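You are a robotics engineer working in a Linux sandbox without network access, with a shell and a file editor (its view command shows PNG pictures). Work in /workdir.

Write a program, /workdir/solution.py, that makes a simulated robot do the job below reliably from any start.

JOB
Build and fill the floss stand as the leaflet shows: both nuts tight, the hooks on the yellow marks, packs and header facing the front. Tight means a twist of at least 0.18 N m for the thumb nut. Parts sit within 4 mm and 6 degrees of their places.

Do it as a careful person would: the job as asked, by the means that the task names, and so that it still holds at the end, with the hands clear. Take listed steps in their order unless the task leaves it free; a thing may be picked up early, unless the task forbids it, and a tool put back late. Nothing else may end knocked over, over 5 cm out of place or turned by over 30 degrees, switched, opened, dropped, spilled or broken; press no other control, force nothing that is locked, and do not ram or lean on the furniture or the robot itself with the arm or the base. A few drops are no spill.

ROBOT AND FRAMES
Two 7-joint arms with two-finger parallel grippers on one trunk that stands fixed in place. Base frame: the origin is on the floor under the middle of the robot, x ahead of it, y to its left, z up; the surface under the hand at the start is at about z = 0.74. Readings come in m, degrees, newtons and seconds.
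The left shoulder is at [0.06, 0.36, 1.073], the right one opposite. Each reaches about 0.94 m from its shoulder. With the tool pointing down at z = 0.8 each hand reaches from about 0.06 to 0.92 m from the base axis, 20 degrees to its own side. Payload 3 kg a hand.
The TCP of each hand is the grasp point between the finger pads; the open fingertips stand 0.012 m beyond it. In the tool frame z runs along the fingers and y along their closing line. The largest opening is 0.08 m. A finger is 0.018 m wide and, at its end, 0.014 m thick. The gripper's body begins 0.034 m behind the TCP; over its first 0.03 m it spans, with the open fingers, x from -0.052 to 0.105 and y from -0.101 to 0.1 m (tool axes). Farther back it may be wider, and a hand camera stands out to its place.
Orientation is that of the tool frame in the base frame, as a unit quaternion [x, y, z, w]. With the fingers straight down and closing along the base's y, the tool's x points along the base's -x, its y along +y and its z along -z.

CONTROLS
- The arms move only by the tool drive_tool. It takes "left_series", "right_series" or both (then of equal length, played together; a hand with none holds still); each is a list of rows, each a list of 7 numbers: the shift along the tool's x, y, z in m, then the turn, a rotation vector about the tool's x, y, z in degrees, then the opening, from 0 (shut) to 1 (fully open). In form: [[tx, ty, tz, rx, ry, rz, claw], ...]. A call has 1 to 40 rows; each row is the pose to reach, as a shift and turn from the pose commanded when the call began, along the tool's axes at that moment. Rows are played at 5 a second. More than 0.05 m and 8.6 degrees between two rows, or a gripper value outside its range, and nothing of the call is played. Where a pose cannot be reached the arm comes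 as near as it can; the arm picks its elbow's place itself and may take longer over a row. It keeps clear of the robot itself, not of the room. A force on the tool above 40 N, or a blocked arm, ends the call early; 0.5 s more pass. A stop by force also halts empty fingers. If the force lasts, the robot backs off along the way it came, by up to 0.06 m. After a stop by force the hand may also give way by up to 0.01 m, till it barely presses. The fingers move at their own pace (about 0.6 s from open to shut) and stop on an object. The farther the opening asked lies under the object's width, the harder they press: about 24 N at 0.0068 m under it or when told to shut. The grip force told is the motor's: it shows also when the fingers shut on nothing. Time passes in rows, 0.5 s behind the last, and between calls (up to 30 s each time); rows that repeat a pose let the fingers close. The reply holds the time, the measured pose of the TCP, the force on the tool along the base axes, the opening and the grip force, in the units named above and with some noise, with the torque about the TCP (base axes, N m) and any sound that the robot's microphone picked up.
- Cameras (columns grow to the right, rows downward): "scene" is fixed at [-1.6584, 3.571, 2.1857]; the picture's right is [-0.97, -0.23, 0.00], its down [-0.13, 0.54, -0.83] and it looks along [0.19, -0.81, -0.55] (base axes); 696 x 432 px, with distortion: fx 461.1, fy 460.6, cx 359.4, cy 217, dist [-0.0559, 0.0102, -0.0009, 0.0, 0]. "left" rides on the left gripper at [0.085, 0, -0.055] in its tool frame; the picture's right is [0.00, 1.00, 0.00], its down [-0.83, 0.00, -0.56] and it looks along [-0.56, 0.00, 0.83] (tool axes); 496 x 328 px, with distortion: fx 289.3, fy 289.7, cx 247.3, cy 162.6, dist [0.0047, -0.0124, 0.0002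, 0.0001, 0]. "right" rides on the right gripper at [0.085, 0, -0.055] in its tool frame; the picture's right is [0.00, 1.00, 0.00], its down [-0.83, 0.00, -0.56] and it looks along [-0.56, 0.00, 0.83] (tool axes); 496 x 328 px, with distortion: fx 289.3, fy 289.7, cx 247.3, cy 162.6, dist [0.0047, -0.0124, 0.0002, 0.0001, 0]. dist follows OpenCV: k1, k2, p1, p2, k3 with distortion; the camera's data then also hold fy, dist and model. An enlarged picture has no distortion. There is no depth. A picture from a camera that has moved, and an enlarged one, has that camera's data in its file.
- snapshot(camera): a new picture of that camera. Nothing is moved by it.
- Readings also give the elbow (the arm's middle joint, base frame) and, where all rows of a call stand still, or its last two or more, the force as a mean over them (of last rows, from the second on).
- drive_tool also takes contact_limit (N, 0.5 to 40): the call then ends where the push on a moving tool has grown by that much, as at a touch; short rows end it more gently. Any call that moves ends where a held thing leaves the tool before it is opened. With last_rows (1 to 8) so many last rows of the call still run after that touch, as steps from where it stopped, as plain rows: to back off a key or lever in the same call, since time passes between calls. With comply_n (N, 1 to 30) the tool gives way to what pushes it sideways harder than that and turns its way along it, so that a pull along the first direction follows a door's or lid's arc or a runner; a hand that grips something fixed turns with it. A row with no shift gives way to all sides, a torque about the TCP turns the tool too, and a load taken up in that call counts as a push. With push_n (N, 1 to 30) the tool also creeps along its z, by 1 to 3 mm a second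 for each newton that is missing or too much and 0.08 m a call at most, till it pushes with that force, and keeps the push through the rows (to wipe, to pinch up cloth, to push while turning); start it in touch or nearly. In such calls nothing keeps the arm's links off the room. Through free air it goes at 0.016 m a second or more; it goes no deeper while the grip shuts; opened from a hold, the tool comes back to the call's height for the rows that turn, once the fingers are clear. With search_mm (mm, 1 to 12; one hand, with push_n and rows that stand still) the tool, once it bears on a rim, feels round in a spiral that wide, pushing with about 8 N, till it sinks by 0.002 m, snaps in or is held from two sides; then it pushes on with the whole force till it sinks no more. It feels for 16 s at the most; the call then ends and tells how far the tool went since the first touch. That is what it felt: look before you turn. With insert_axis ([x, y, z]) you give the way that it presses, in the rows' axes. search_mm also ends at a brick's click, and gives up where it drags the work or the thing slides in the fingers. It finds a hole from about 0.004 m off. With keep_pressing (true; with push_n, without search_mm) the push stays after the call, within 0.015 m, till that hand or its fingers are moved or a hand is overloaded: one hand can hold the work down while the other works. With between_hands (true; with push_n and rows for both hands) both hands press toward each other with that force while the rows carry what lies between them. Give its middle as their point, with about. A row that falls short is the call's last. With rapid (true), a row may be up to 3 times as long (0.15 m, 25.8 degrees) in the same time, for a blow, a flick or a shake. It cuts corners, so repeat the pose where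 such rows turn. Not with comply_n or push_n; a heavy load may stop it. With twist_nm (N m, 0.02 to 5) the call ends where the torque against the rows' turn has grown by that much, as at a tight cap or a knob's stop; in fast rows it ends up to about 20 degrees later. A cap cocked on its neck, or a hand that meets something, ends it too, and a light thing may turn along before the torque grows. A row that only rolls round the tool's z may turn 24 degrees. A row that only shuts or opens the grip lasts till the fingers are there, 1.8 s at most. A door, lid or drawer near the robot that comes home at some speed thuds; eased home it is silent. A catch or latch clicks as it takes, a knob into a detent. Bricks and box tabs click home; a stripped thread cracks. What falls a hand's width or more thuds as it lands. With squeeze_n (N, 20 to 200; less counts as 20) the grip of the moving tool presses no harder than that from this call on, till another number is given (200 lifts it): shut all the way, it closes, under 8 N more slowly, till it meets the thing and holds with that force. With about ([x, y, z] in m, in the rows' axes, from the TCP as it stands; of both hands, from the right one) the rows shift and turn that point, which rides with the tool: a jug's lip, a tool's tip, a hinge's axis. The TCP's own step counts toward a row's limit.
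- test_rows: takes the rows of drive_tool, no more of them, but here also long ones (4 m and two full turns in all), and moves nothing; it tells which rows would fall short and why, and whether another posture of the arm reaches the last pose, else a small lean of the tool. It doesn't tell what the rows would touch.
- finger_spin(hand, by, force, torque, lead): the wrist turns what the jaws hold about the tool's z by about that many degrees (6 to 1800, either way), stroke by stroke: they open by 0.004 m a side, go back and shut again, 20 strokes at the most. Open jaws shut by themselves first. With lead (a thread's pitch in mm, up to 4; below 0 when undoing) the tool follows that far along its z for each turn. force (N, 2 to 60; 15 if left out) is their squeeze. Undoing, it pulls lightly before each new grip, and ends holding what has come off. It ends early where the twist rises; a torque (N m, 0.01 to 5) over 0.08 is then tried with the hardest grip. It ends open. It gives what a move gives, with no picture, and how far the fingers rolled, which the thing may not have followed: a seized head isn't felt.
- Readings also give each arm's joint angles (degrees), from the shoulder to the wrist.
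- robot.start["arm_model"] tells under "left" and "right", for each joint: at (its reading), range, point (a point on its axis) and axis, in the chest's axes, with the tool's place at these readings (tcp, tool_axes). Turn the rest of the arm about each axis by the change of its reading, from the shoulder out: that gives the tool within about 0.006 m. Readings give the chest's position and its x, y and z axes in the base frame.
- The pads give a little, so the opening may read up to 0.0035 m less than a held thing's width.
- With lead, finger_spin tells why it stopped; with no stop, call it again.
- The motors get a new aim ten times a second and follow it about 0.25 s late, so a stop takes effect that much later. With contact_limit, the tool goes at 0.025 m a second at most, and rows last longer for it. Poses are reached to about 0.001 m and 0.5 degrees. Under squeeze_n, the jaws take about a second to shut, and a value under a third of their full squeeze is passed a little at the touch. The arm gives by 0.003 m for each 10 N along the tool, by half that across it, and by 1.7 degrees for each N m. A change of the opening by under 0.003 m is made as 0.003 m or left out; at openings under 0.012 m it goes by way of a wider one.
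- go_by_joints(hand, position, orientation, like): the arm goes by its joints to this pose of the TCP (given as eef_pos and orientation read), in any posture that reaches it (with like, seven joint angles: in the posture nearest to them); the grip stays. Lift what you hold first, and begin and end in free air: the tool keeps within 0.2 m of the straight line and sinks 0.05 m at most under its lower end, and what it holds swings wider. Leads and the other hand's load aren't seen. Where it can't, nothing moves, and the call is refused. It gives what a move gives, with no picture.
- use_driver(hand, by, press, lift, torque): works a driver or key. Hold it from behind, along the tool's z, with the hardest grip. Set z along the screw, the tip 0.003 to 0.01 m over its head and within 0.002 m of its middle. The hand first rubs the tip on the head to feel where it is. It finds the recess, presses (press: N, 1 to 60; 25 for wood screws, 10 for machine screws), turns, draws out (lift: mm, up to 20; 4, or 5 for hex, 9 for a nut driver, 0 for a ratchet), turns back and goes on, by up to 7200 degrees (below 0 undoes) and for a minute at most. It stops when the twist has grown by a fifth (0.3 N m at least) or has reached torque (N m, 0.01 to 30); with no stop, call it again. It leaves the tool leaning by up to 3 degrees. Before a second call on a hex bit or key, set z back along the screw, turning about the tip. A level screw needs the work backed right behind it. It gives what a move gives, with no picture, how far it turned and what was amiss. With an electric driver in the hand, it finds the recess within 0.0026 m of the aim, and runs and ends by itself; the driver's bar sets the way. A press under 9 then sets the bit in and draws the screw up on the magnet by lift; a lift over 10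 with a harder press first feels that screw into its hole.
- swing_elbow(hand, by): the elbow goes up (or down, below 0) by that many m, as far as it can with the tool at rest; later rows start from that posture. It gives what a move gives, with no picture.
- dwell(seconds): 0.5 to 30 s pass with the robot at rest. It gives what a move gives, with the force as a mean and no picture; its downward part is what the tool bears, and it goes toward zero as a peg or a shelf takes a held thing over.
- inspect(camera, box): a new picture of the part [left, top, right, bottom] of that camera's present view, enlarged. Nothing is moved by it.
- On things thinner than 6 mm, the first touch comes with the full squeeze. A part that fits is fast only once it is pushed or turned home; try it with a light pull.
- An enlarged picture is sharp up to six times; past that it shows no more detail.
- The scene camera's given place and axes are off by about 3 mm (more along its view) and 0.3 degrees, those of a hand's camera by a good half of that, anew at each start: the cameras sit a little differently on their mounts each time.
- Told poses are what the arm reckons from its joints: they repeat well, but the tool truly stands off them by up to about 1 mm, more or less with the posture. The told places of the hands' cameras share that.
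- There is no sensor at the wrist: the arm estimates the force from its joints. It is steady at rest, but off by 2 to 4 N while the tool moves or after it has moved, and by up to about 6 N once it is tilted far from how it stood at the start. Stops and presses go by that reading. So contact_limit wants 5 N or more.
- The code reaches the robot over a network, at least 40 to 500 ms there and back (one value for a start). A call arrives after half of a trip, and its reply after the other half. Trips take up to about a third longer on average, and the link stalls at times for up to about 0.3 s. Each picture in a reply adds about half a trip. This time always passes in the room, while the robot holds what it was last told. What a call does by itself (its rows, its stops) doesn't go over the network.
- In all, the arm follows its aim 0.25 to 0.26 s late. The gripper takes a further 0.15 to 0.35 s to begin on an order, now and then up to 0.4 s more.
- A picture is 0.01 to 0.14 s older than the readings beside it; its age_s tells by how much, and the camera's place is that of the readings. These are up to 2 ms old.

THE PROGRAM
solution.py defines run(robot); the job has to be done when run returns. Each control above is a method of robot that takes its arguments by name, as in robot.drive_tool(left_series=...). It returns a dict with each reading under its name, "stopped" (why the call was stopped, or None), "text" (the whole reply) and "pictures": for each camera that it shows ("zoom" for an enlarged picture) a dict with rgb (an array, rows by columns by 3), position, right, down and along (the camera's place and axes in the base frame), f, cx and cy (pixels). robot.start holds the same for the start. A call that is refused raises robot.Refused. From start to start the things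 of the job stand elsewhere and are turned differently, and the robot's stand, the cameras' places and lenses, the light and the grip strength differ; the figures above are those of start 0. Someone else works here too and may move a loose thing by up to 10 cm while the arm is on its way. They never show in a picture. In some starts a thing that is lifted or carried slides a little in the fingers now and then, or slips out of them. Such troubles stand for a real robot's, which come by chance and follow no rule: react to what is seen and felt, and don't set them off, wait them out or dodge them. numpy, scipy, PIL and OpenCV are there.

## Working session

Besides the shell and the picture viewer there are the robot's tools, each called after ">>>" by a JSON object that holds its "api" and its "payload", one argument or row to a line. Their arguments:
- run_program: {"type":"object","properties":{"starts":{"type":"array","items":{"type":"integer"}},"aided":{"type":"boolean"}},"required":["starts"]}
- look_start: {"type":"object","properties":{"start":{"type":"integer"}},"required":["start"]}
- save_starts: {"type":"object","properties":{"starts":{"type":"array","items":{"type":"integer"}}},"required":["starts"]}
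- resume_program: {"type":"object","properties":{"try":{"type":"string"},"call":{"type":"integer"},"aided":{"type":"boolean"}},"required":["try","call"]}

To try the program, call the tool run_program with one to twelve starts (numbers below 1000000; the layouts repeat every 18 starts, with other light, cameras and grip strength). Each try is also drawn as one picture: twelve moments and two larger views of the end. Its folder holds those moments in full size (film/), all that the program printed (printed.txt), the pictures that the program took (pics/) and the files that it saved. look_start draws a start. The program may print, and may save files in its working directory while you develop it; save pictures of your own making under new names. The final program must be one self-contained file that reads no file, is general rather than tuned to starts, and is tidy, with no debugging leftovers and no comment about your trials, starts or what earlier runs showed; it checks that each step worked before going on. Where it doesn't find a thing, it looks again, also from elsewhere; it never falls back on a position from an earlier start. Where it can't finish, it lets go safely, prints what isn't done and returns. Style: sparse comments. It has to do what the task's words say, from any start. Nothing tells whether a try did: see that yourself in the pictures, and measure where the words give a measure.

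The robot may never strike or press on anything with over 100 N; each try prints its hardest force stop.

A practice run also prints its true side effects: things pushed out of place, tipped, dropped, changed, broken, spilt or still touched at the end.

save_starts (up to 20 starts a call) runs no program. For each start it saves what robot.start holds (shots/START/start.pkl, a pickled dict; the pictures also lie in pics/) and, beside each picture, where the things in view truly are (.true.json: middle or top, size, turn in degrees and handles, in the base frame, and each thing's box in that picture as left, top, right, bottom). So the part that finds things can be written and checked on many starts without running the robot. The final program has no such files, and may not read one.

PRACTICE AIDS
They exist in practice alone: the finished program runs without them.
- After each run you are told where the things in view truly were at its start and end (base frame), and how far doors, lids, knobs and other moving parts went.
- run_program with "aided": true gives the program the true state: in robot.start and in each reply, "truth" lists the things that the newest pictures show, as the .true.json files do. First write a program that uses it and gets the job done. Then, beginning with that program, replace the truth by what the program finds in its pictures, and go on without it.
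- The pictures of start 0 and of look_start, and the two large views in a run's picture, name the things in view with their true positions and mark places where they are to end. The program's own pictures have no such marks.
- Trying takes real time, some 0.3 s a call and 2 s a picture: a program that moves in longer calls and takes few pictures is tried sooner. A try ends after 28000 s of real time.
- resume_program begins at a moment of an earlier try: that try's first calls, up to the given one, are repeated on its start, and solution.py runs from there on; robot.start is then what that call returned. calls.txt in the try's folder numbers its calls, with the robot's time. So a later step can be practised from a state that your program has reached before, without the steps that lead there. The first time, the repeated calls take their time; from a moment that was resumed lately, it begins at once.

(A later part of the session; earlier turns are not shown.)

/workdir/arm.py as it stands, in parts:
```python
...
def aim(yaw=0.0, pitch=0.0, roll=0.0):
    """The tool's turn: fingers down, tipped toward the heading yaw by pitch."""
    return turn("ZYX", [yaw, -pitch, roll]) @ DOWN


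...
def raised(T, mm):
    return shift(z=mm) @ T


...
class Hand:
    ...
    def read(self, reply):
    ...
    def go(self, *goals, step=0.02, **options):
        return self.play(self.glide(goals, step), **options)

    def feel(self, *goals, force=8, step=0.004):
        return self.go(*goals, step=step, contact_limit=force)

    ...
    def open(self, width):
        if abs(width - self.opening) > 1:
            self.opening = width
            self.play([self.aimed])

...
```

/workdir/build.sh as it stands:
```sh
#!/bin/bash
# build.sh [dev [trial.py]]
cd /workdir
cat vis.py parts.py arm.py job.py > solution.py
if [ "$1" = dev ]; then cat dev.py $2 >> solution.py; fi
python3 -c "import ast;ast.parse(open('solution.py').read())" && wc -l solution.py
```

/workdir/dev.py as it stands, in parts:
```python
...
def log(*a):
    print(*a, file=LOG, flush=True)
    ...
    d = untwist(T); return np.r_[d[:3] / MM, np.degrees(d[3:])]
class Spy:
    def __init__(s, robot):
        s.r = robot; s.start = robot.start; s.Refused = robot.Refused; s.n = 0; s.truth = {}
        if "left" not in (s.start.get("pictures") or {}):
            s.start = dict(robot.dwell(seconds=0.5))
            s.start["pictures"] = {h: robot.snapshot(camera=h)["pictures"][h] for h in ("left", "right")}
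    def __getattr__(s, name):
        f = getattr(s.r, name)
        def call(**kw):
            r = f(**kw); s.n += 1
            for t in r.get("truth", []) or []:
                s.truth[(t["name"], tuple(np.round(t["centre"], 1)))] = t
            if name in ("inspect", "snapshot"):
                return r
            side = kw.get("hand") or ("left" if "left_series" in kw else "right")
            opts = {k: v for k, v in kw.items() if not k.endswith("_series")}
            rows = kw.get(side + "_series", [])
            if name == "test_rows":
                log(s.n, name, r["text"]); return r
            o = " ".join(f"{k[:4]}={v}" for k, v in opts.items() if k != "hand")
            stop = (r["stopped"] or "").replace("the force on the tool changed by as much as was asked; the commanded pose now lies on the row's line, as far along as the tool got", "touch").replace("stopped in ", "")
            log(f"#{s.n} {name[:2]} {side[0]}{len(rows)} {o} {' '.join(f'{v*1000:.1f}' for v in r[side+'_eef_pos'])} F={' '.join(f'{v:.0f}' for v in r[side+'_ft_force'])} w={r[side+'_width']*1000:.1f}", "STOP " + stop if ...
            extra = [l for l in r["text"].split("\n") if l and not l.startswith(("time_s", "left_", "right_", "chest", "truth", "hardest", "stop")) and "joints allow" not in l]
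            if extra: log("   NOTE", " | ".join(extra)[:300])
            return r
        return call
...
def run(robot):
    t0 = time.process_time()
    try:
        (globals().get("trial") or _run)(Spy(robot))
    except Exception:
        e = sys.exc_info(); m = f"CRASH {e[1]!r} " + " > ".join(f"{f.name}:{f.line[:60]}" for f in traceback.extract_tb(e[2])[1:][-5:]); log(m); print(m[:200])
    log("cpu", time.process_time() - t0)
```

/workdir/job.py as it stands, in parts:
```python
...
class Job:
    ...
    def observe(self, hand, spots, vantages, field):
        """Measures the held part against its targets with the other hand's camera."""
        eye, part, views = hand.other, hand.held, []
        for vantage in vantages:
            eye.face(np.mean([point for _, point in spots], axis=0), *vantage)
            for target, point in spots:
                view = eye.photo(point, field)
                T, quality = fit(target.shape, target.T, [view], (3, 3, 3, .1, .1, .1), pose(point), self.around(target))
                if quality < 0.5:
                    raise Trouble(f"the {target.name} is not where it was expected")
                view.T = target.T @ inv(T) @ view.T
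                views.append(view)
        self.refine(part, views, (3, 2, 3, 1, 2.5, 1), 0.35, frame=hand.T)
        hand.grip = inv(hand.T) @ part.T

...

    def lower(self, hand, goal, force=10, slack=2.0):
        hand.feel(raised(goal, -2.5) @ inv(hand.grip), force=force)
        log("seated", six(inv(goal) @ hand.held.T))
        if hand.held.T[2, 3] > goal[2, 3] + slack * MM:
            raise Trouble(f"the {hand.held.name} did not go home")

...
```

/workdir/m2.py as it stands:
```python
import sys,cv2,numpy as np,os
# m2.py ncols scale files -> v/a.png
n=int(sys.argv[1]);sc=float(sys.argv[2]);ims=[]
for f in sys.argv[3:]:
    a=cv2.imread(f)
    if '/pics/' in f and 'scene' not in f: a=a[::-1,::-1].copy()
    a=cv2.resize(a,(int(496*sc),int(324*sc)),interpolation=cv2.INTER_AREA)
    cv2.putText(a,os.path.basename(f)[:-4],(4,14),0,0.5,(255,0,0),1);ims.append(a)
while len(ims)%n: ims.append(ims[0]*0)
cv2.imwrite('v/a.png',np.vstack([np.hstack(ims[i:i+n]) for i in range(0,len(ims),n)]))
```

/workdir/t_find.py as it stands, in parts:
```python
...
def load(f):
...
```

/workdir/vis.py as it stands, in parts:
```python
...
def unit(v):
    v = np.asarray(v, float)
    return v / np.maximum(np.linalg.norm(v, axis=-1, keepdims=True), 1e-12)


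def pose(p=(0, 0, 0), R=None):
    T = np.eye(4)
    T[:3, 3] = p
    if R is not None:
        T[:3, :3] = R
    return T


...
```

```bash
cd /workdir && tail -22 runs/015_start1/log.txt | cut -c1-220; echo; tail -14 runs/015_start6/log.txt | cut -c1-330
```

```text
   fit23 POST q=0.51 d=-1.5 -1.4 2.3 r=0.0 -0.4 -2.4 at=762.2 120.6 802.1
#54 dr l1  764.5 124.3 925.4 F=0 -2 1 w=14.9 
#55 dr l1  764.2 124.0 925.1 F=0 -1 1 w=14.9 
#56 dr l1  764.2 123.0 924.6 F=-1 -0 2 w=14.9 
   fit24 BASE q=0.87 d=3.9 1.6 -3.4 r=-0.0 -0.0 0.0 at=767.4 -1.0 736.7
#58 dr r10  746.1 -70.8 985.7 F=-2 -1 0 w=80.0 
   fit25 BASE q=0.91 d=1.7 2.9 -2.8 r=0.0 0.0 0.0 at=765.3 0.3 737.2
   fit26 POST q=0.81 d=-0.3 -0.2 0.1 r=-0.2 0.2 2.4 at=762.6 121.4 800.0
#60 dr l1  764.5 123.9 924.6 F=1 1 0 w=14.9 
#61 dr l1  764.5 124.1 924.6 F=1 1 0 w=14.9 
#62 dr l1  765.3 122.9 924.7 F=1 -2 0 w=14.9 
   fit27 BASE q=0.85 d=1.7 2.6 -2.9 r=0.0 0.0 0.0 at=765.2 0.0 737.1
#64 dr r10  561.2 68.4 997.0 F=-1 -0 -1 w=80.0 
   fit28 BASE q=0.85 d=4.1 1.7 -3.7 r=-0.0 -0.0 -0.0 at=767.7 -0.9 736.4
   fit29 POST q=0.76 d=0.0 0.2 -0.2 r=-0.0 -0.1 0.3 at=763.8 122.5 799.9
#66 dr l1  765.3 122.8 924.6 F=2 -1 0 w=14.9 
#67 dr l1  765.4 122.8 924.6 F=2 -1 0 w=14.9 
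#68 dr l1  765.1 124.0 924.3 F=2 -2 -1 w=14.9 
#69 dr l14 cont=10 765.2 123.7 875.0 F=2 -1 2 w=14.9 STOP row 14 (left hand): touch
seated [ 0.24 -0.13  2.2  -0.2  -0.25  0.16]
CRASH Trouble('the post did not go home') run:job.set_post(post, y) > set_post:self.lower(hand, goal) > lower:raise Trouble(f"the {hand.held.name} did not go home")
cpu 11.586300879

#12 dr l1  519.4 399.7 1079.8 F=0 1 -1 w=45.0 
#13 dr r10  520.6 -400.2 1080.1 F=-0 -1 -0 w=80.0 
#14 dr l10  795.9 248.1 961.3 F=0 1 2 w=45.0 
   fit11 POST_BLOCK q=1.00 d=2.4 0.7 -0.0 r=-0.0 -0.0 -0.6 at=905.5 203.7 740.0
   fit12 POST q=0.78 d=0.1 0.1 -0.0 r=-0.0 0.0 0.1 at=892.8 173.4 746.0
#16 dr l5  863.5 186.6 911.5 F=0 1 0 w=45.0 
   fit13 POST q=0.91 d=0.1 0.1 0.0 r=-0.0 0.1 0.1 at=892.9 173.5 746.0
#18 dr l1  875.1 182.0 898.1 F=1 -0 2 w=45.0 
#19 dr l7 cont=10 893.2 173.5 873.0 F=-1 1 -0 w=45.0 
#20 dr l1  893.7 173.4 872.9 F=0 1 0 w=15.0 
#21 dr l6  893.8 173.8 917.9 F=1 1 1 w=14.6 
#22 dr l17  771.3 -105.7 947.2 F=0 2 0 w=0.0 STOP row 16 (left hand): the held thing left the tool; the commanded pose is now the measured one
CRASH Trouble('the left hand was held up: stopped in row 16 (left hand): the held thing left the tool; the commanded pose is now the measured one') run:job.set_post(post, y) > set_post:self.present(hand, raised(goal, 52), [(self.base, self.base. > present:hand.travel(hover @ inv(hand.grip)) > travel:self.play(self.route(goal, 0.
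cpu 6.3709498579999995
```

View /workdir/runs/015_start6/film.png

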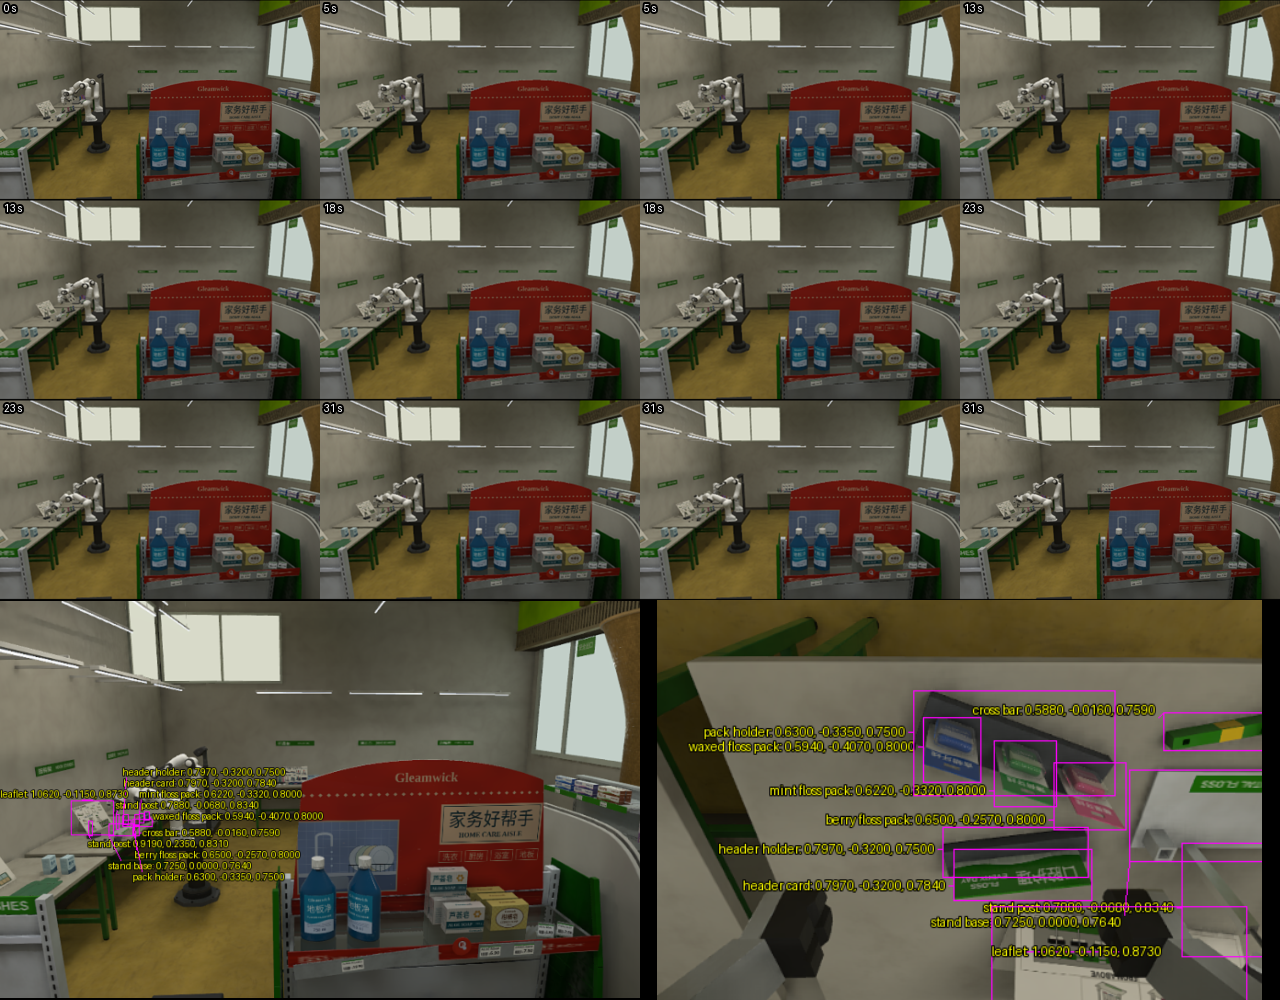

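```bash
cd /workdir && sed -n 44,54p runs/015_start1/log.txt | cut -c1-200; python3 m2.py 2 1.5 runs/015_start1/fit023_0.jpg runs/015_start1/fit023_1.jpg runs/015_start1/fit026_0.jpg runs/015_start1/fit026_1.jpg
```

```text
#37 dr l1  763.6 -95.0 913.6 F=0 -2 2 w=45.0 
#38 dr l15  726.5 231.1 961.4 F=2 -1 0 w=45.0 
   fit18 POST_BLOCK q=1.00 d=0.2 0.3 -0.0 r=0.0 0.0 -0.2 at=839.8 256.2 740.0
   fit19 POST q=0.93 d=-0.0 -0.1 -0.1 r=-0.2 -0.1 -0.0 at=832.7 288.4 745.9
#40 dr l5  801.5 282.1 911.2 F=0 2 -0 w=45.0 
   fit20 POST q=1.00 d=0.3 0.7 -0.2 r=-0.0 0.1 0.3 at=833.0 289.2 745.8
#42 dr l1  812.8 284.3 897.6 F=0 2 -1 w=45.0 
#43 dr l7 cont=10 832.6 289.9 872.4 F=2 0 2 w=45.0 
#44 dr l1  832.6 289.9 872.6 F=2 1 2 w=45.0 
#45 dr l1  833.7 289.5 873.0 F=1 1 0 w=45.0 
#46 dr l1  833.6 289.3 872.9 F=0 1 0 w=45.0 
```

View /workdir/v/a.png

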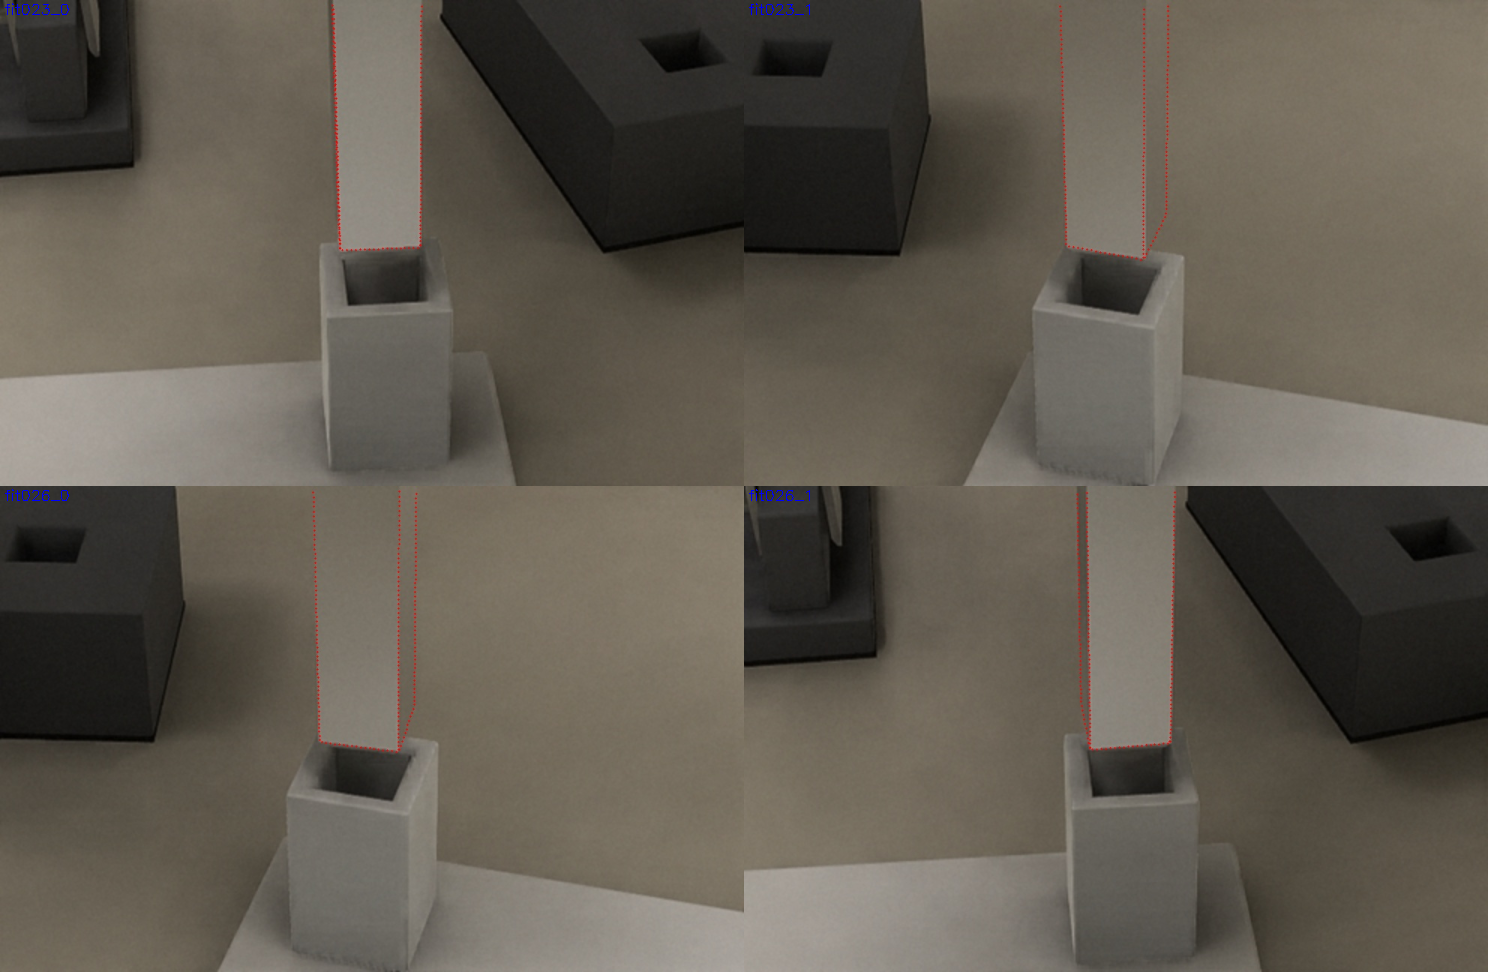

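```bash
cd /workdir && python3 - <<'E'
s=open('job.py').read()
s=s.replace("(3, 2, 3, 1, 2.5, 1), 0.35, frame=hand.T)","(3, 2, 3, .3, 2.5, .3), 0.35, frame=hand.T)")
s=s.replace("force=10, slack=2.0","force=10, slack=4.0")
s=s.replace("hand.feel(raised(goal, -2.5) @","hand.feel(raised(goal, -4) @")
open('job.py','w').write(s)
s=open('dev.py').read()
s=s.replace("log(m); print(m[:200])","log(m); print(m[:110])")
open('dev.py','w').write(s)
E
./build.sh dev
```

```text
1007 solution.py
```

>>> {"api": "run_program", "payload": {
  "starts": [1,2],
  "aided": true
}}

```text
start 1: the program ran to its end; ended at 145 s after 88 calls; force stops 0; side effects: none; picture: runs/016_start1/film.png
truly, at the start (base frame, m): stand post middle [0.833, 0.29, 0.831], turned -78.0 degrees; stand post middle [0.847, 0.225, 0.831], turned -78.0 degrees; cross bar middle [0.582, -0.051, 0.759], turned -88.0 degrees; display hook middle [0.648, 0.394, 0.78], turned -88.0 degrees; display hook middle [0.65, 0.332, 0.78], turned -88.0 degrees; display hook middle [0.653, 0.27, 0.78], turned -88.0 degrees; mint floss pack middle [0.724, -0.321, 0.8], turned -87.0 degrees; waxed floss pack middle [0.729, -0.401, 0.8], turned -87.0 degrees; berry floss pack middle [0.72, -0.241, 0.8], turned -87.0 degrees; header card middle [0.867, -0.192, 0.784], turned -83.0 degrees; thumb nut middle [0.938, 0.316, 0.748], turned -64.0 degrees; thumb nut middle [0.823, 0.41, 0.748], turned -91.0 degrees; hook holder middle [0.677, 0.333, 0.76], turned -88.0 degrees; pack holder middle [0.732, -0.321, 0.75], turned -87.0 degrees; post block middle [0.84, 0.257, 0.758], turned -78.0 degrees; stand base middle [0.725, 0.0, 0.764], turned -90.0 degrees
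truly, at the end (base frame, m): stand post middle [0.765, 0.125, 0.833], turned 180.0 degrees; stand post middle [0.765, -0.125, 0.833], turned 180.0 degrees; cross bar middle [0.766, 0.0, 0.907], turned -90.0 degrees; display hook middle [0.648, 0.394, 0.78], turned -88.0 degrees; display hook middle [0.65, 0.332, 0.78], turned -88.0 degrees; display hook middle [0.653, 0.27, 0.78], turned -88.0 degrees; mint floss pack middle [0.724, -0.321, 0.8], turned -87.0 degrees; waxed floss pack middle [0.729, -0.401, 0.8], turned -87.0 degrees; berry floss pack middle [0.72, -0.241, 0.8], turned -87.0 degrees; header card middle [0.867, -0.192, 0.784], turned -83.0 degrees; thumb nut middle [0.938, 0.316, 0.748], turned -64.0 degrees; thumb nut middle [0.823, 0.41, 0.748], turned -91.0 degrees; hook holder middle [0.677, 0.333, 0.76], turned -88.0 degrees; pack holder middle [0.732, -0.321, 0.75], turned -87.0 degrees
CRASH Trouble('the left hand cannot get there') run:job.set_nut(job.left, job.nuts[0], job.posts[1]) > set_nut

start 2: the program ran to its end; ended at 978 s after 344 calls; force stops 0; side effects: hs header is still touched; picture: runs/016_start2/film.png
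truly, at the start (base frame, m): stand post middle [0.855, 0.286, 0.831], turned -63.0 degrees; stand post middle [0.885, 0.227, 0.831], turned -63.0 degrees; cross bar middle [0.609, -0.001, 0.759], turned -81.0 degrees; display hook middle [0.693, 0.372, 0.78], turned -117.0 degrees; mint floss pack middle [0.612, -0.302, 0.8], turned -88.0 degrees; waxed floss pack middle [0.615, -0.382, 0.8], turned -88.0 degrees; berry floss pack middle [0.61, -0.222, 0.8], turned -88.0 degrees; header card middle [0.831, -0.325, 0.784], turned -92.0 degrees; pack holder middle [0.62, -0.302, 0.75], turned -88.0 degrees; header holder middle [0.831, -0.325, 0.75], turned -92.0 degrees; stand base middle [0.725, 0.0, 0.764], turned -90.0 degrees
truly, at the end (base frame, m): stand post middle [0.765, 0.125, 0.833], turned 179.0 degrees; cross bar middle [0.765, 0.0, 0.907], turned -90.0 degrees; display hook middle [0.726, 0.074, 0.909], turned -90.0 degrees; display hook middle [0.727, -0.001, 0.909], turned -90.0 degrees; display hook middle [0.727, -0.075, 0.909], turned -90.0 degrees; mint floss pack middle [0.719, 0.074, 0.848], turned -90.0 degrees; waxed floss pack middle [0.718, -0.001, 0.848], turned -90.0 degrees; berry floss pack middle [0.721, -0.075, 0.848], turned -90.0 degrees; header card middle [0.778, -0.068, 1.014], turned -91.0 degrees; thumb nut middle [0.765, 0.125, 0.916], turned -165.0 degrees; stand base middle [0.725, 0.0, 0.764], turned -90.0 degrees; hook holder middle [0.689, 0.304, 0.76], turned -117.0 degrees; header holder middle [0.831, -0.325, 0.75], turned -92.0 degrees; leaflet middle [1.104, 0.01, 0.873], turned -101.0 degrees; pack holder middle [0.62, -0.302, 0.75], turned -88.0 degrees; post block middle [0.87, 0.256, 0.758], turned -63.0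 degrees
CRASH Trouble('the right hand was held up: it fell short') run:job.set_header() > set_header:self.present(hand
```

```bash
cd /workdir && tail -3 runs/016_start1/log.txt | cut -c1-330; grep "NUT" runs/016_start1/log.txt | cut -c1-200;  echo; grep -n "STOP\|seated\|confirm\|on stud\|NOTE\|lean" runs/016_start2/log.txt | cut -c1-200 | head -70; tail -16 runs/016_start2/log.txt | cut -c1-200
```

```text
#88 dr r14  520.8 -399.9 1078.3 F=-1 0 1 w=40.3 
CRASH Trouble('the left hand cannot get there') run:job.set_nut(job.left, job.nuts[0], job.posts[1]) > set_nut:self.ferry(nut, hand) > ferry:self.take_nut(hand, nut, (0, 12, 24, 30, 34, 38, 42)) > take_nut:T = hand.choose(grasps, 15, nut) > choose:raise Trouble(f"the {self.side} hand cannot get there")
cpu 14.048471019
   fit5 NUT q=0.95 d=3.2 3.0 0.0 r=-0.0 0.0 0.0 at=821.2 407.0 740.0
   fit6 NUT q=0.90 d=3.7 0.9 0.0 r=-0.0 0.0 -0.0 at=933.7 312.9 740.0

38:#33 dr l15 cont=10 765.1 -125.6 875.2 F=-1 3 2 w=14.9 STOP row 15 (left hand): touch
39:seated [-0.2  -0.02  2.7   0.04 -0.1  -0.06]
43:confirm [-0.53  0.18  0.51 -0.02  0.    0.15]
63:#54 dr l14 cont=10 765.5 124.9 875.2 F=-0 3 0 w=14.9 STOP row 14 (left hand): touch
64:seated [-0.39  0.16  2.39 -0.05  0.11 -0.27]
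68:confirm [-0.53  0.28  0.05 -0.3  -0.15 -0.05]
93:seated [ 0.42  0.39 -1.08  0.03 -0.34  0.32]
97:confirm [ 2.94  0.59  0.56 -0.2  -0.11  0.03]
140:#124 dr l10 cont=5 765.3 123.7 931.2 F=-1 1 1 w=27.2 STOP row 10 (left hand): touch
141:on stud [ 0.48 -0.49  5.05 -0.03 -0.13  0.34]
143:   NOTE fingers rolled: 1100.0 | strokes: 7
145:   NOTE fingers rolled: 900.0 | strokes: 6
146:#127 fi l0 by=1800 forc=15 torq=0.25 lead=1.0 765.5 124.3 929.4 F=-1 -0 -1 w=42.7 STOP the twist at the wrist rose to the torque asked for
147:   NOTE fingers rolled: 174.0 | strokes: 4
150:confirm [ 1.01  1.77 -0.56 -0.    0.   -0.  ]
166:#145 dr l5 cont=6 579.4 -58.5 757.5 F=-0 1 4 w=27.2 STOP row 5 (left hand): touch
193:#170 dr r10 cont=5 765.8 -125.0 931.1 F=0 -1 1 w=26.5 STOP row 10 (right hand): touch
194:on stud [ 0.35  0.62  5.8  -0.13  0.06 -0.35]
196:   NOTE fingers rolled: 1030.0 | strokes: 7
198:   NOTE fingers rolled: 890.0 | strokes: 6
199:#173 fi r0 by=1800 forc=15 torq=0.25 lead=1.0 765.3 -124.8 927.5 F=1 -0 4 w=41.8 STOP the twist at the wrist rose to the torque asked for
200:   NOTE fingers rolled: 235.0 | strokes: 4
203:confirm [ 0.26  2.    0.54 -0.    0.   -0.  ]
228:#198 dr l9 cont=6 755.9 -74.9 928.1 F=0 3 2 w=2.5 STOP row 9 (left hand): touch
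229:seated [-0.08  0.13 -0.53  0.11 -0.03 -0.31]
233:confirm [ 1.54  0.88 -0.58 -0.02  0.54 -0.24]
257:#223 dr l10 cont=6 755.7 -0.8 926.9 F=0 2 2 w=3.1 STOP row 10 (left hand): touch
258:seated [-0.12  0.17 -0.34 -0.2   0.06 -0.17]
262:confirm [ 1.74  0.57 -0.87  0.68  0.56 -0.18]
286:#248 dr l9 cont=6 756.5 75.9 926.4 F=-0 2 2 w=3.1 STOP row 9 (left hand): touch
287:seated [ 0.82  0.68 -1.56  0.08 -0.07  0.01]
291:confirm [ 0.88 -0.   -0.36  0.67  0.88 -0.05]
323:confirm [ 0.52 -0.09  0.22  0.22  1.03 -0.38]
352:confirm [ 0.01 -1.26  0.48 -0.76  1.4   0.29]
380:confirm [1.06 0.39 0.98 0.07 1.53 0.05]
386:lean [0. 0. 0. 0. 0. 0.] [   0.      0.     76.   -119.27  119.27   15.7 ]
397:   NOTE right hand out of reach, approached as far as the arm can: row 20 (row 20: joint 1 at its end (1 is at the shoulder); short by 0.021 m and 0.0 degrees)
   fit94 HEADER_HOLDER q=0.97 d=2.0 0.3 -0.0 r=-0.0 -0.0 -0.2 at=830.8 -326.0 740.0
   fit95 HEADER q=0.62 d=0.7 0.4 -0.6 r=-0.0 0.1 0.0 at=831.6 -325.6 743.4
lean [0. 0. 0. 0. 0. 0.] [   0.      0.     76.   -119.27  119.27   15.7 ]
#335 dr r13  831.3 -339.1 867.2 F=1 -1 1 w=40.3 
   fit96 HEADER q=0.87 d=-0.1 -0.1 0.0 r=-0.0 0.0 -0.2 at=831.5 -325.7 743.5
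#337 dr r1  831.1 -333.6 850.0 F=-0 -1 2 w=40.3 
#338 dr r7 cont=10 832.1 -325.3 819.5 F=-0 -0 2 w=40.3 
#339 dr r1  832.0 -325.3 819.3 F=0 -0 2 w=40.3 
#340 dr r1  832.0 -325.3 819.4 F=0 -0 2 w=40.3 
#341 dr r1  831.5 -326.2 819.6 F=1 -0 2 w=40.3 
#342 dr r1  831.5 -325.8 819.9 F=-1 -0 2 w=2.5 
#343 dr r4  831.2 -325.4 849.3 F=1 -2 1 w=2.5 
#344 dr r24  777.4 -68.5 1049.4 F=0 0 1 w=2.5 
   NOTE right hand out of reach, approached as far as the arm can: row 20 (row 20: joint 1 at its end (1 is at the shoulder); short by 0.021 m and 0.0 degrees)
CRASH Trouble('the right hand was held up: it fell short') run:job.set_header() > set_header:self.present(hand, raised(goal, 26), [(self.bar, self.bar.at > present:hand.travel(hover @ inv(hand.grip)) 
cpu 49.236963108
```

View /workdir/runs/016_start2/film.png

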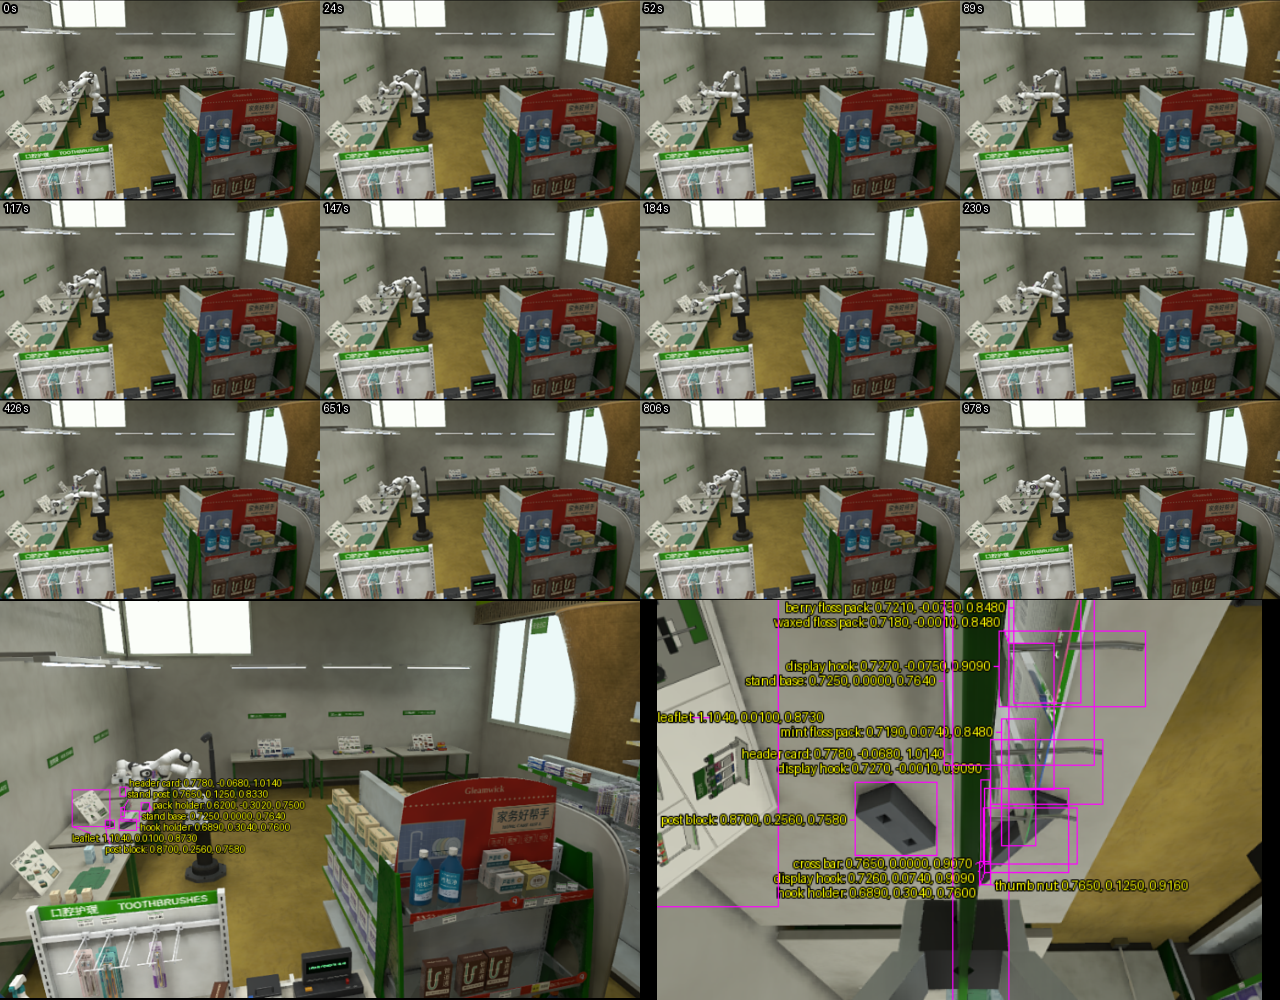

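```bash
cd /workdir && cat kin.py; python3 -c "
import pickle;s=pickle.load(open('shots/2/start.pkl','rb'))
for h in('left','right'):
  m=s['arm_model'][h];print(h, m if isinstance(m,list) else {k:v for k,v in m.items()})"; tail -3 runs/016_start2/calls.txt | cut -c1-300
```

```text
import pickle,numpy as np
from scipy.spatial.transform import Rotation as Rot
from scipy.optimize import least_squares
from lib0 import ori,rz,ry,rx
M=pickle.load(open('shots/0/start.pkl','rb'))['arm_model']
def fk(h,q):
    m=M[h];R=np.eye(3);t=np.zeros(3)
    for a,p,q0,qi in zip(m['axis'],m['point'],m['at'],q):
        a=np.array(a);a/=np.linalg.norm(a);Ri=Rot.from_rotvec(a*np.radians(qi-q0)).as_matrix()
        ti=np.array(p)-Ri@p; t=t+R@ti;R=R@Ri
    return R@m['tcp']+t+[0,0,1.073], R@np.array(m['tool_axes']).T
def wrist(h,p,R):
    S=np.array([0.06,0.36 if h=='left' else -0.36,1.073]);d=np.array(p)-0.207*R[:,2]-S
    al=d@R[:,2];return np.hypot(al,np.sqrt(d@d-al*al)-0.088)
def ik(h,p,R,q0=None):
    m=M[h];q0=np.array(m['at']) if q0 is None else q0;rg=np.array(m['range'])
    def f(q):
        a,B=fk(h,q);return np.r_[(a-p)*1000,Rot.from_matrix(B@R.T).as_rotvec(degrees=True)*3,(q-q0)*0.002]
    r=least_squares(f,np.clip(q0,rg[:,0]+1,rg[:,1]-1),bounds=(rg[:,0],rg[:,1]));return r.x,np.linalg.norm(r.fun[:6])
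if __name__=='__main__':
    print(fk('left',[21.6, 60.5, 4.7, 28.5, -12.3, 72.9, 25.3]), wrist('left',[.85,.05,1.08],ori(0,20)))
    print(wrist('right',[.7667,-.125,.8936],ori(0,-15)))
    for n,h,p,R in [('postR','left',[.77,-.125,.93],ori(0,32)),('postfar','left',[.92,.235,.93],ori(-23,32)),('nutL','left',[.77,.125,.94],ori()),('bar','right',[.77,0,.93],ori(90,0)),('bar15','right',[.77,0,.93],ori(90,15)),('barL','left',[.77,0,.93],ori(-90,15)),('hookR','left',[.76,-.066,.94],ori(-90,20)),('packL','right',[.69,.046,.91],ori(90,0)),('packL2','right',[.74,.046,.91],ori(90,15)),('head','right',[.77,0,1.0],ori(90,15)),('headfar','right',[.86,-.3,.82],ori(90,0))]:
        q,e=ik(h,np.array(p),R);print(n,round(wrist(h,p,R),3),q.round(0),round(e,1))
left {'at': [-45.93, 3.11, 2.72, 124.91, -0.22, 51.82, -43.08], 'range': [[-164.0, 164.0], [-99.0, 99.0], [-164.0, 164.0], [6.0, 174.0], [-164.0, 164.0], [-33.0, 179.0], [-209.0, 119.0]], 'point': [[0.06, 0.36, 0.0], [0.06, 0.36, 0.0], [0.0719, 0.3723, 0.3155], [0.132, 0.4287, 0.3111], [0.3898, 0.6704, 0.1396], [0.3898, 0.6704, 0.1396], [0.4542, 0.7307, 0.0329]], 'axis': [[0.0, 0.0, -1.0], [-0.7185, 0.6955, 0.0], [-0.0377, -0.0389, -0.9985], [-0.6848, 0.7287, -0.0026], [-0.5752, -0.5384, 0.6158], [-0.6831, 0.7303, 0.0004], [-0.0019, -0.0023, 1.0]], 'slides': [False, False, False, False, False, False, False], 'tcp': [0.4544, 0.731, -0.0671], 'tool_axes': [[-1.0, 0.0, -0.0019], [0.0, 1.0, 0.0023], [0.0019, 0.0023, -1.0]]}
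right {'at': [9.15, 6.72, 4.61, 120.52, -0.68, 52.77, 14.17], 'range': [[-164.0, 164.0], [-99.0, 99.0], [-164.0, 164.0], [6.0, 174.0], [-164.0, 164.0], [-33.0, 179.0], [-209.0, 119.0]], 'point': [[0.06, -0.36, 0.0], [0.06, -0.36, 0.0], [0.0965, -0.3541, 0.3138], [0.1761, -0.3346, 0.3042], [0.5212, -0.2487, 0.1376], [0.5212, -0.2487, 0.1376], [0.6066, -0.2272, 0.0306]], 'axis': [[0.0, 0.0, 1.0], [-0.159, 0.9873, 0.0], [0.1156, 0.0186, 0.9931], [-0.2372, 0.9714, 0.0094], [0.7722, 0.1944, -0.6049], [-0.2443, 0.9697, -0.0001], [0.0002, -0.0001, -1.0]], 'slides': [False, False, False, False, False, False, False], 'tcp': [0.6066, -0.2272, -0.0694], 'tool_axes': [[-1.0, 0.0005, -0.0002], [0.0005, 1.0, -0.0001], [0.0002, -0.0001, -1.0]]}
342 970.1 s drive_tool
343 971.8 s drive_tool
344 978.2 s drive_tool
```

```bash
cd /workdir && python3 - <<'E'
s=open('dev.py').read()
s=s.replace("""w={r[side+'_width']*1000:.1f}", ""","""w={r[side+'_width']*1000:.1f} j={' '.join(f'{v:.0f}' for v in r[side+'_joint angles'])} sw={swivel(side, r):.0f}", """)
s=s.replace("class Spy:","""def swivel(side, r):
    S = np.array([.06, .36 if side == "left" else -.36, 1.073]); T = pose(r[side + "_eef_pos"], Rotation.from_quat(r[side + "_orientation"]).as_matrix())
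    d = T[:3, 3] - .207 * T[:3, 2] - S; d = unit(d - .088 * unit(d - d @ T[:3, 2] * T[:3, 2])); e = np.array(r[side + "_elbow"]) - S
    up = unit(np.array([0, 0, 1.]) - d[2] * d); return np.degrees(np.arctan2(e @ np.cross(up, d), e @ up))
class Spy:""")
open('dev.py','w').write(s)
E
cat > trial.py <<'E'

def trial(robot):
    r = robot.dwell(seconds=0.5)
    for h in ("left", "right"): log(h, r[h + "_joint angles"], r[h + "_elbow"], swivel(h, r))
    log(r["text"][:1500])
E
./build.sh dev trial.py
```

```text
1016 solution.py
```

>>> {"api": "resume_program", "payload": {
  "try": "016_start2",
  "call": 343
}}

```text
start 2: the program ran to its end; ended at 975 s after 4 calls; force stops 0; side effects: hs header is still touched; picture: runs/017_start2/film.png
truly, at the start (base frame, m): stand post middle [0.855, 0.286, 0.831], turned -63.0 degrees; stand post middle [0.885, 0.227, 0.831], turned -63.0 degrees; cross bar middle [0.609, -0.001, 0.759], turned -81.0 degrees; display hook middle [0.693, 0.372, 0.78], turned -117.0 degrees; mint floss pack middle [0.612, -0.302, 0.8], turned -88.0 degrees; waxed floss pack middle [0.615, -0.382, 0.8], turned -88.0 degrees; berry floss pack middle [0.61, -0.222, 0.8], turned -88.0 degrees; header card middle [0.831, -0.325, 0.784], turned -92.0 degrees; pack holder middle [0.62, -0.302, 0.75], turned -88.0 degrees; header holder middle [0.831, -0.325, 0.75], turned -92.0 degrees; stand base middle [0.725, 0.0, 0.764], turned -90.0 degrees
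truly, at the end (base frame, m): stand post middle [0.765, 0.125, 0.833], turned 179.0 degrees; stand post middle [0.765, -0.125, 0.833], turned 179.0 degrees; cross bar middle [0.765, 0.0, 0.907], turned -90.0 degrees; display hook middle [0.726, 0.074, 0.909], turned -90.0 degrees; mint floss pack middle [0.719, 0.074, 0.848], turned -90.0 degrees; waxed floss pack middle [0.718, -0.001, 0.848], turned -90.0 degrees; berry floss pack middle [0.721, -0.075, 0.848], turned -90.0 degrees; header card middle [0.832, -0.325, 0.813], turned -93.0 degrees; thumb nut middle [0.765, 0.125, 0.916], turned -165.0 degrees; header holder middle [0.831, -0.325, 0.75], turned -92.0 degrees; pack holder middle [0.62, -0.302, 0.75], turned -88.0 degrees; stand base middle [0.725, 0.0, 0.764], turned -90.0 degrees; hook holder middle [0.689, 0.304, 0.76], turned -117.0 degrees; leaflet middle [1.104, 0.01, 0.873], turned -101.0 degrees
```

```bash
cd /workdir && head -4 runs/017_start2/log.txt | cut -c1-250
```

```text
#1 dw r0 seco=0.5 831.5 -325.9 849.4 F=1 -2 1 w=2.5 j=148 -75 -120 61 -46 68 -72 sw=-62 
left [-41.9, -18.6, 34.5, 133.8, 11.9, 62.0, -14.4] [0.064, 0.301, 1.3939] -11.957823269425024
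right [147.9, -74.6, -119.9, 61.4, -46.3, 67.9, -71.9] [0.365, -0.467, 1.1168] -61.511211688810306
time_s: 975.3
```

```bash
cd /workdir && cat > trial.py <<'E'

def trial(robot):
    job = Job(robot); L, R = job.left, job.right
    R.opening = 0
    R.go(raised(R.T, 60))
    R.read(robot.swing_elbow(hand="right", by=0.5))
    L.read(robot.swing_elbow(hand="left", by=0.5))
    L.go(pose((0.7, 0.3, 1.1)) @ aim(0, 0))
    L.read(robot.swing_elbow(hand="left", by=0.5))
    L.go(pose((0.7, 0.3, 1.1)) @ aim(-90, 25))
    L.read(robot.swing_elbow(hand="left", by=0.5))
    L.go(pose((0.6, 0.1, 1.1)) @ aim(-60, 38))
    L.read(robot.swing_elbow(hand="left", by=0.5))
    L.go(pose((0.6, 0.45, 1.1)) @ aim(0, 0))
    L.read(robot.swing_elbow(hand="left", by=0.5))
    t = robot.dwell(seconds=0.5)["time_s"]
    r = robot.go_by_joints(hand="left", position=L.T[:3, 3].tolist(), orientation=Rotation.from_matrix(L.T[:3, :3]).as_quat().tolist(), like=[-9, 10, 0, 110, 0, 60, -9])
    log(r["time_s"] - t)
    L.read(r)
    L.go(pose((0.7, 0.3, 1.1)) @ aim(-90, 25))
    L.go(pose((0.6, 0.45, 1.1)) @ aim(0, 0))
    L.go(pose((0.6, 0.1, 1.1)) @ aim(-60, 38))
    L.go(pose((0.6, 0.45, 1.1)) @ aim(0, 0))
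E
./build.sh dev trial.py
```

```text
1034 solution.py
```

>>> {"api": "resume_program", "payload": {
  "try": "016_start2",
  "call": 343
}}

```text
start 2: the program ran to its end; ended at 976 s after 5 calls; force stops 0; side effects: hs header is still touched; picture: runs/018_start2/film.png
truly, at the start (base frame, m): stand post middle [0.855, 0.286, 0.831], turned -63.0 degrees; stand post middle [0.885, 0.227, 0.831], turned -63.0 degrees; cross bar middle [0.609, -0.001, 0.759], turned -81.0 degrees; display hook middle [0.693, 0.372, 0.78], turned -117.0 degrees; mint floss pack middle [0.612, -0.302, 0.8], turned -88.0 degrees; waxed floss pack middle [0.615, -0.382, 0.8], turned -88.0 degrees; berry floss pack middle [0.61, -0.222, 0.8], turned -88.0 degrees; header card middle [0.831, -0.325, 0.784], turned -92.0 degrees; pack holder middle [0.62, -0.302, 0.75], turned -88.0 degrees; header holder middle [0.831, -0.325, 0.75], turned -92.0 degrees; stand base middle [0.725, 0.0, 0.764], turned -90.0 degrees
truly, at the end (base frame, m): stand post middle [0.765, 0.125, 0.833], turned 179.0 degrees; stand post middle [0.765, -0.125, 0.833], turned 179.0 degrees; cross bar middle [0.765, 0.0, 0.907], turned -90.0 degrees; display hook middle [0.726, 0.074, 0.909], turned -90.0 degrees; mint floss pack middle [0.719, 0.074, 0.848], turned -90.0 degrees; waxed floss pack middle [0.718, -0.001, 0.848], turned -90.0 degrees; berry floss pack middle [0.721, -0.075, 0.848], turned -90.0 degrees; header card middle [0.832, -0.325, 0.873], turned -93.0 degrees; thumb nut middle [0.765, 0.125, 0.916], turned -165.0 degrees; header holder middle [0.831, -0.325, 0.75], turned -92.0 degrees; pack holder middle [0.62, -0.302, 0.75], turned -88.0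 degrees; stand base middle [0.725, 0.0, 0.764], turned -90.0 degrees; hook holder middle [0.689, 0.304, 0.76], turned -117.0 degrees; leaflet middle [1.104, 0.01, 0.873], turned -101.0 degrees
CRASH Refused('0.5 is not a number from -0.4 to 0.4') trial:R.read(robot.swing_elbow(hand="right", by=0.5)) >
```

```bash
cd /workdir && cat runs/018_start2/log.txt | cut -c1-250; cat runs/018_start2/calls.txt | tail -22 | tr '\n' ';'
```

```text
#1 dr r3  831.2 -325.7 909.4 F=0 -0 3 w=2.5 j=147 -70 -117 61 -45 73 -71 sw=-61 
CRASH Refused('0.5 is not a number from -0.4 to 0.4') trial:R.read(robot.swing_elbow(hand="right", by=0.5)) > call:r = f(**kw); s.n += 1 > call:return self._answer() > _answer:raise Refused(got["refused"])
cpu 0.03133539700000004
326 940.0 s drive_tool;327 944.3 s drive_tool;328 945.7 s drive_tool;329 947.2 s drive_tool;330 947.5 s inspect;331 950.8 s drive_tool;332 952.4 s drive_tool;333 956.9 s drive_tool;334 957.2 s inspect;335 961.2 s drive_tool;336 961.5 s inspect;337 963.1 s drive_tool;338 965.3 s drive_tool;339 966.3 s drive_tool;340 967.3 s drive_tool;341 968.3 s drive_tool;342 970.1 s drive_tool;343 971.8 s drive_tool;344 973.1 s dwell;345 973.4 s snapshot;346 973.9 s snapshot;347 975.6 s drive_tool;
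```

```bash
cd /workdir && sed -i 's/by=0.5/by=0.4/' trial.py && ./build.sh dev trial.py
```

```text
1034 solution.py
```

>>> {"api": "resume_program", "payload": {
  "try": "016_start2",
  "call": 343
}}

```text
start 2: the program ran to its end; ended at 1018 s after 20 calls; force stops 0; side effects: hs header is still touched; picture: runs/019_start2/film.png
truly, at the start (base frame, m): stand post middle [0.855, 0.286, 0.831], turned -63.0 degrees; stand post middle [0.885, 0.227, 0.831], turned -63.0 degrees; cross bar middle [0.609, -0.001, 0.759], turned -81.0 degrees; display hook middle [0.693, 0.372, 0.78], turned -117.0 degrees; mint floss pack middle [0.612, -0.302, 0.8], turned -88.0 degrees; waxed floss pack middle [0.615, -0.382, 0.8], turned -88.0 degrees; berry floss pack middle [0.61, -0.222, 0.8], turned -88.0 degrees; header card middle [0.831, -0.325, 0.784], turned -92.0 degrees; pack holder middle [0.62, -0.302, 0.75], turned -88.0 degrees; header holder middle [0.831, -0.325, 0.75], turned -92.0 degrees; stand base middle [0.725, 0.0, 0.764], turned -90.0 degrees
truly, at the end (base frame, m): stand post middle [0.765, 0.125, 0.833], turned 179.0 degrees; stand post middle [0.765, -0.125, 0.833], turned 179.0 degrees; cross bar middle [0.765, 0.0, 0.907], turned -90.0 degrees; display hook middle [0.726, 0.074, 0.909], turned -90.0 degrees; mint floss pack middle [0.719, 0.074, 0.848], turned -90.0 degrees; waxed floss pack middle [0.718, -0.001, 0.848], turned -90.0 degrees; berry floss pack middle [0.721, -0.075, 0.848], turned -90.0 degrees; header card middle [0.832, -0.325, 0.874], turned -93.0 degrees; thumb nut middle [0.765, 0.125, 0.916], turned -165.0 degrees; header holder middle [0.831, -0.325, 0.75], turned -92.0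 degrees; pack holder middle [0.62, -0.302, 0.75], turned -88.0 degrees; stand base middle [0.725, 0.0, 0.764], turned -90.0 degrees; hook holder middle [0.689, 0.304, 0.76], turned -117.0 degrees; leaflet middle [1.104, 0.01, 0.873], turned -101.0 degrees
```

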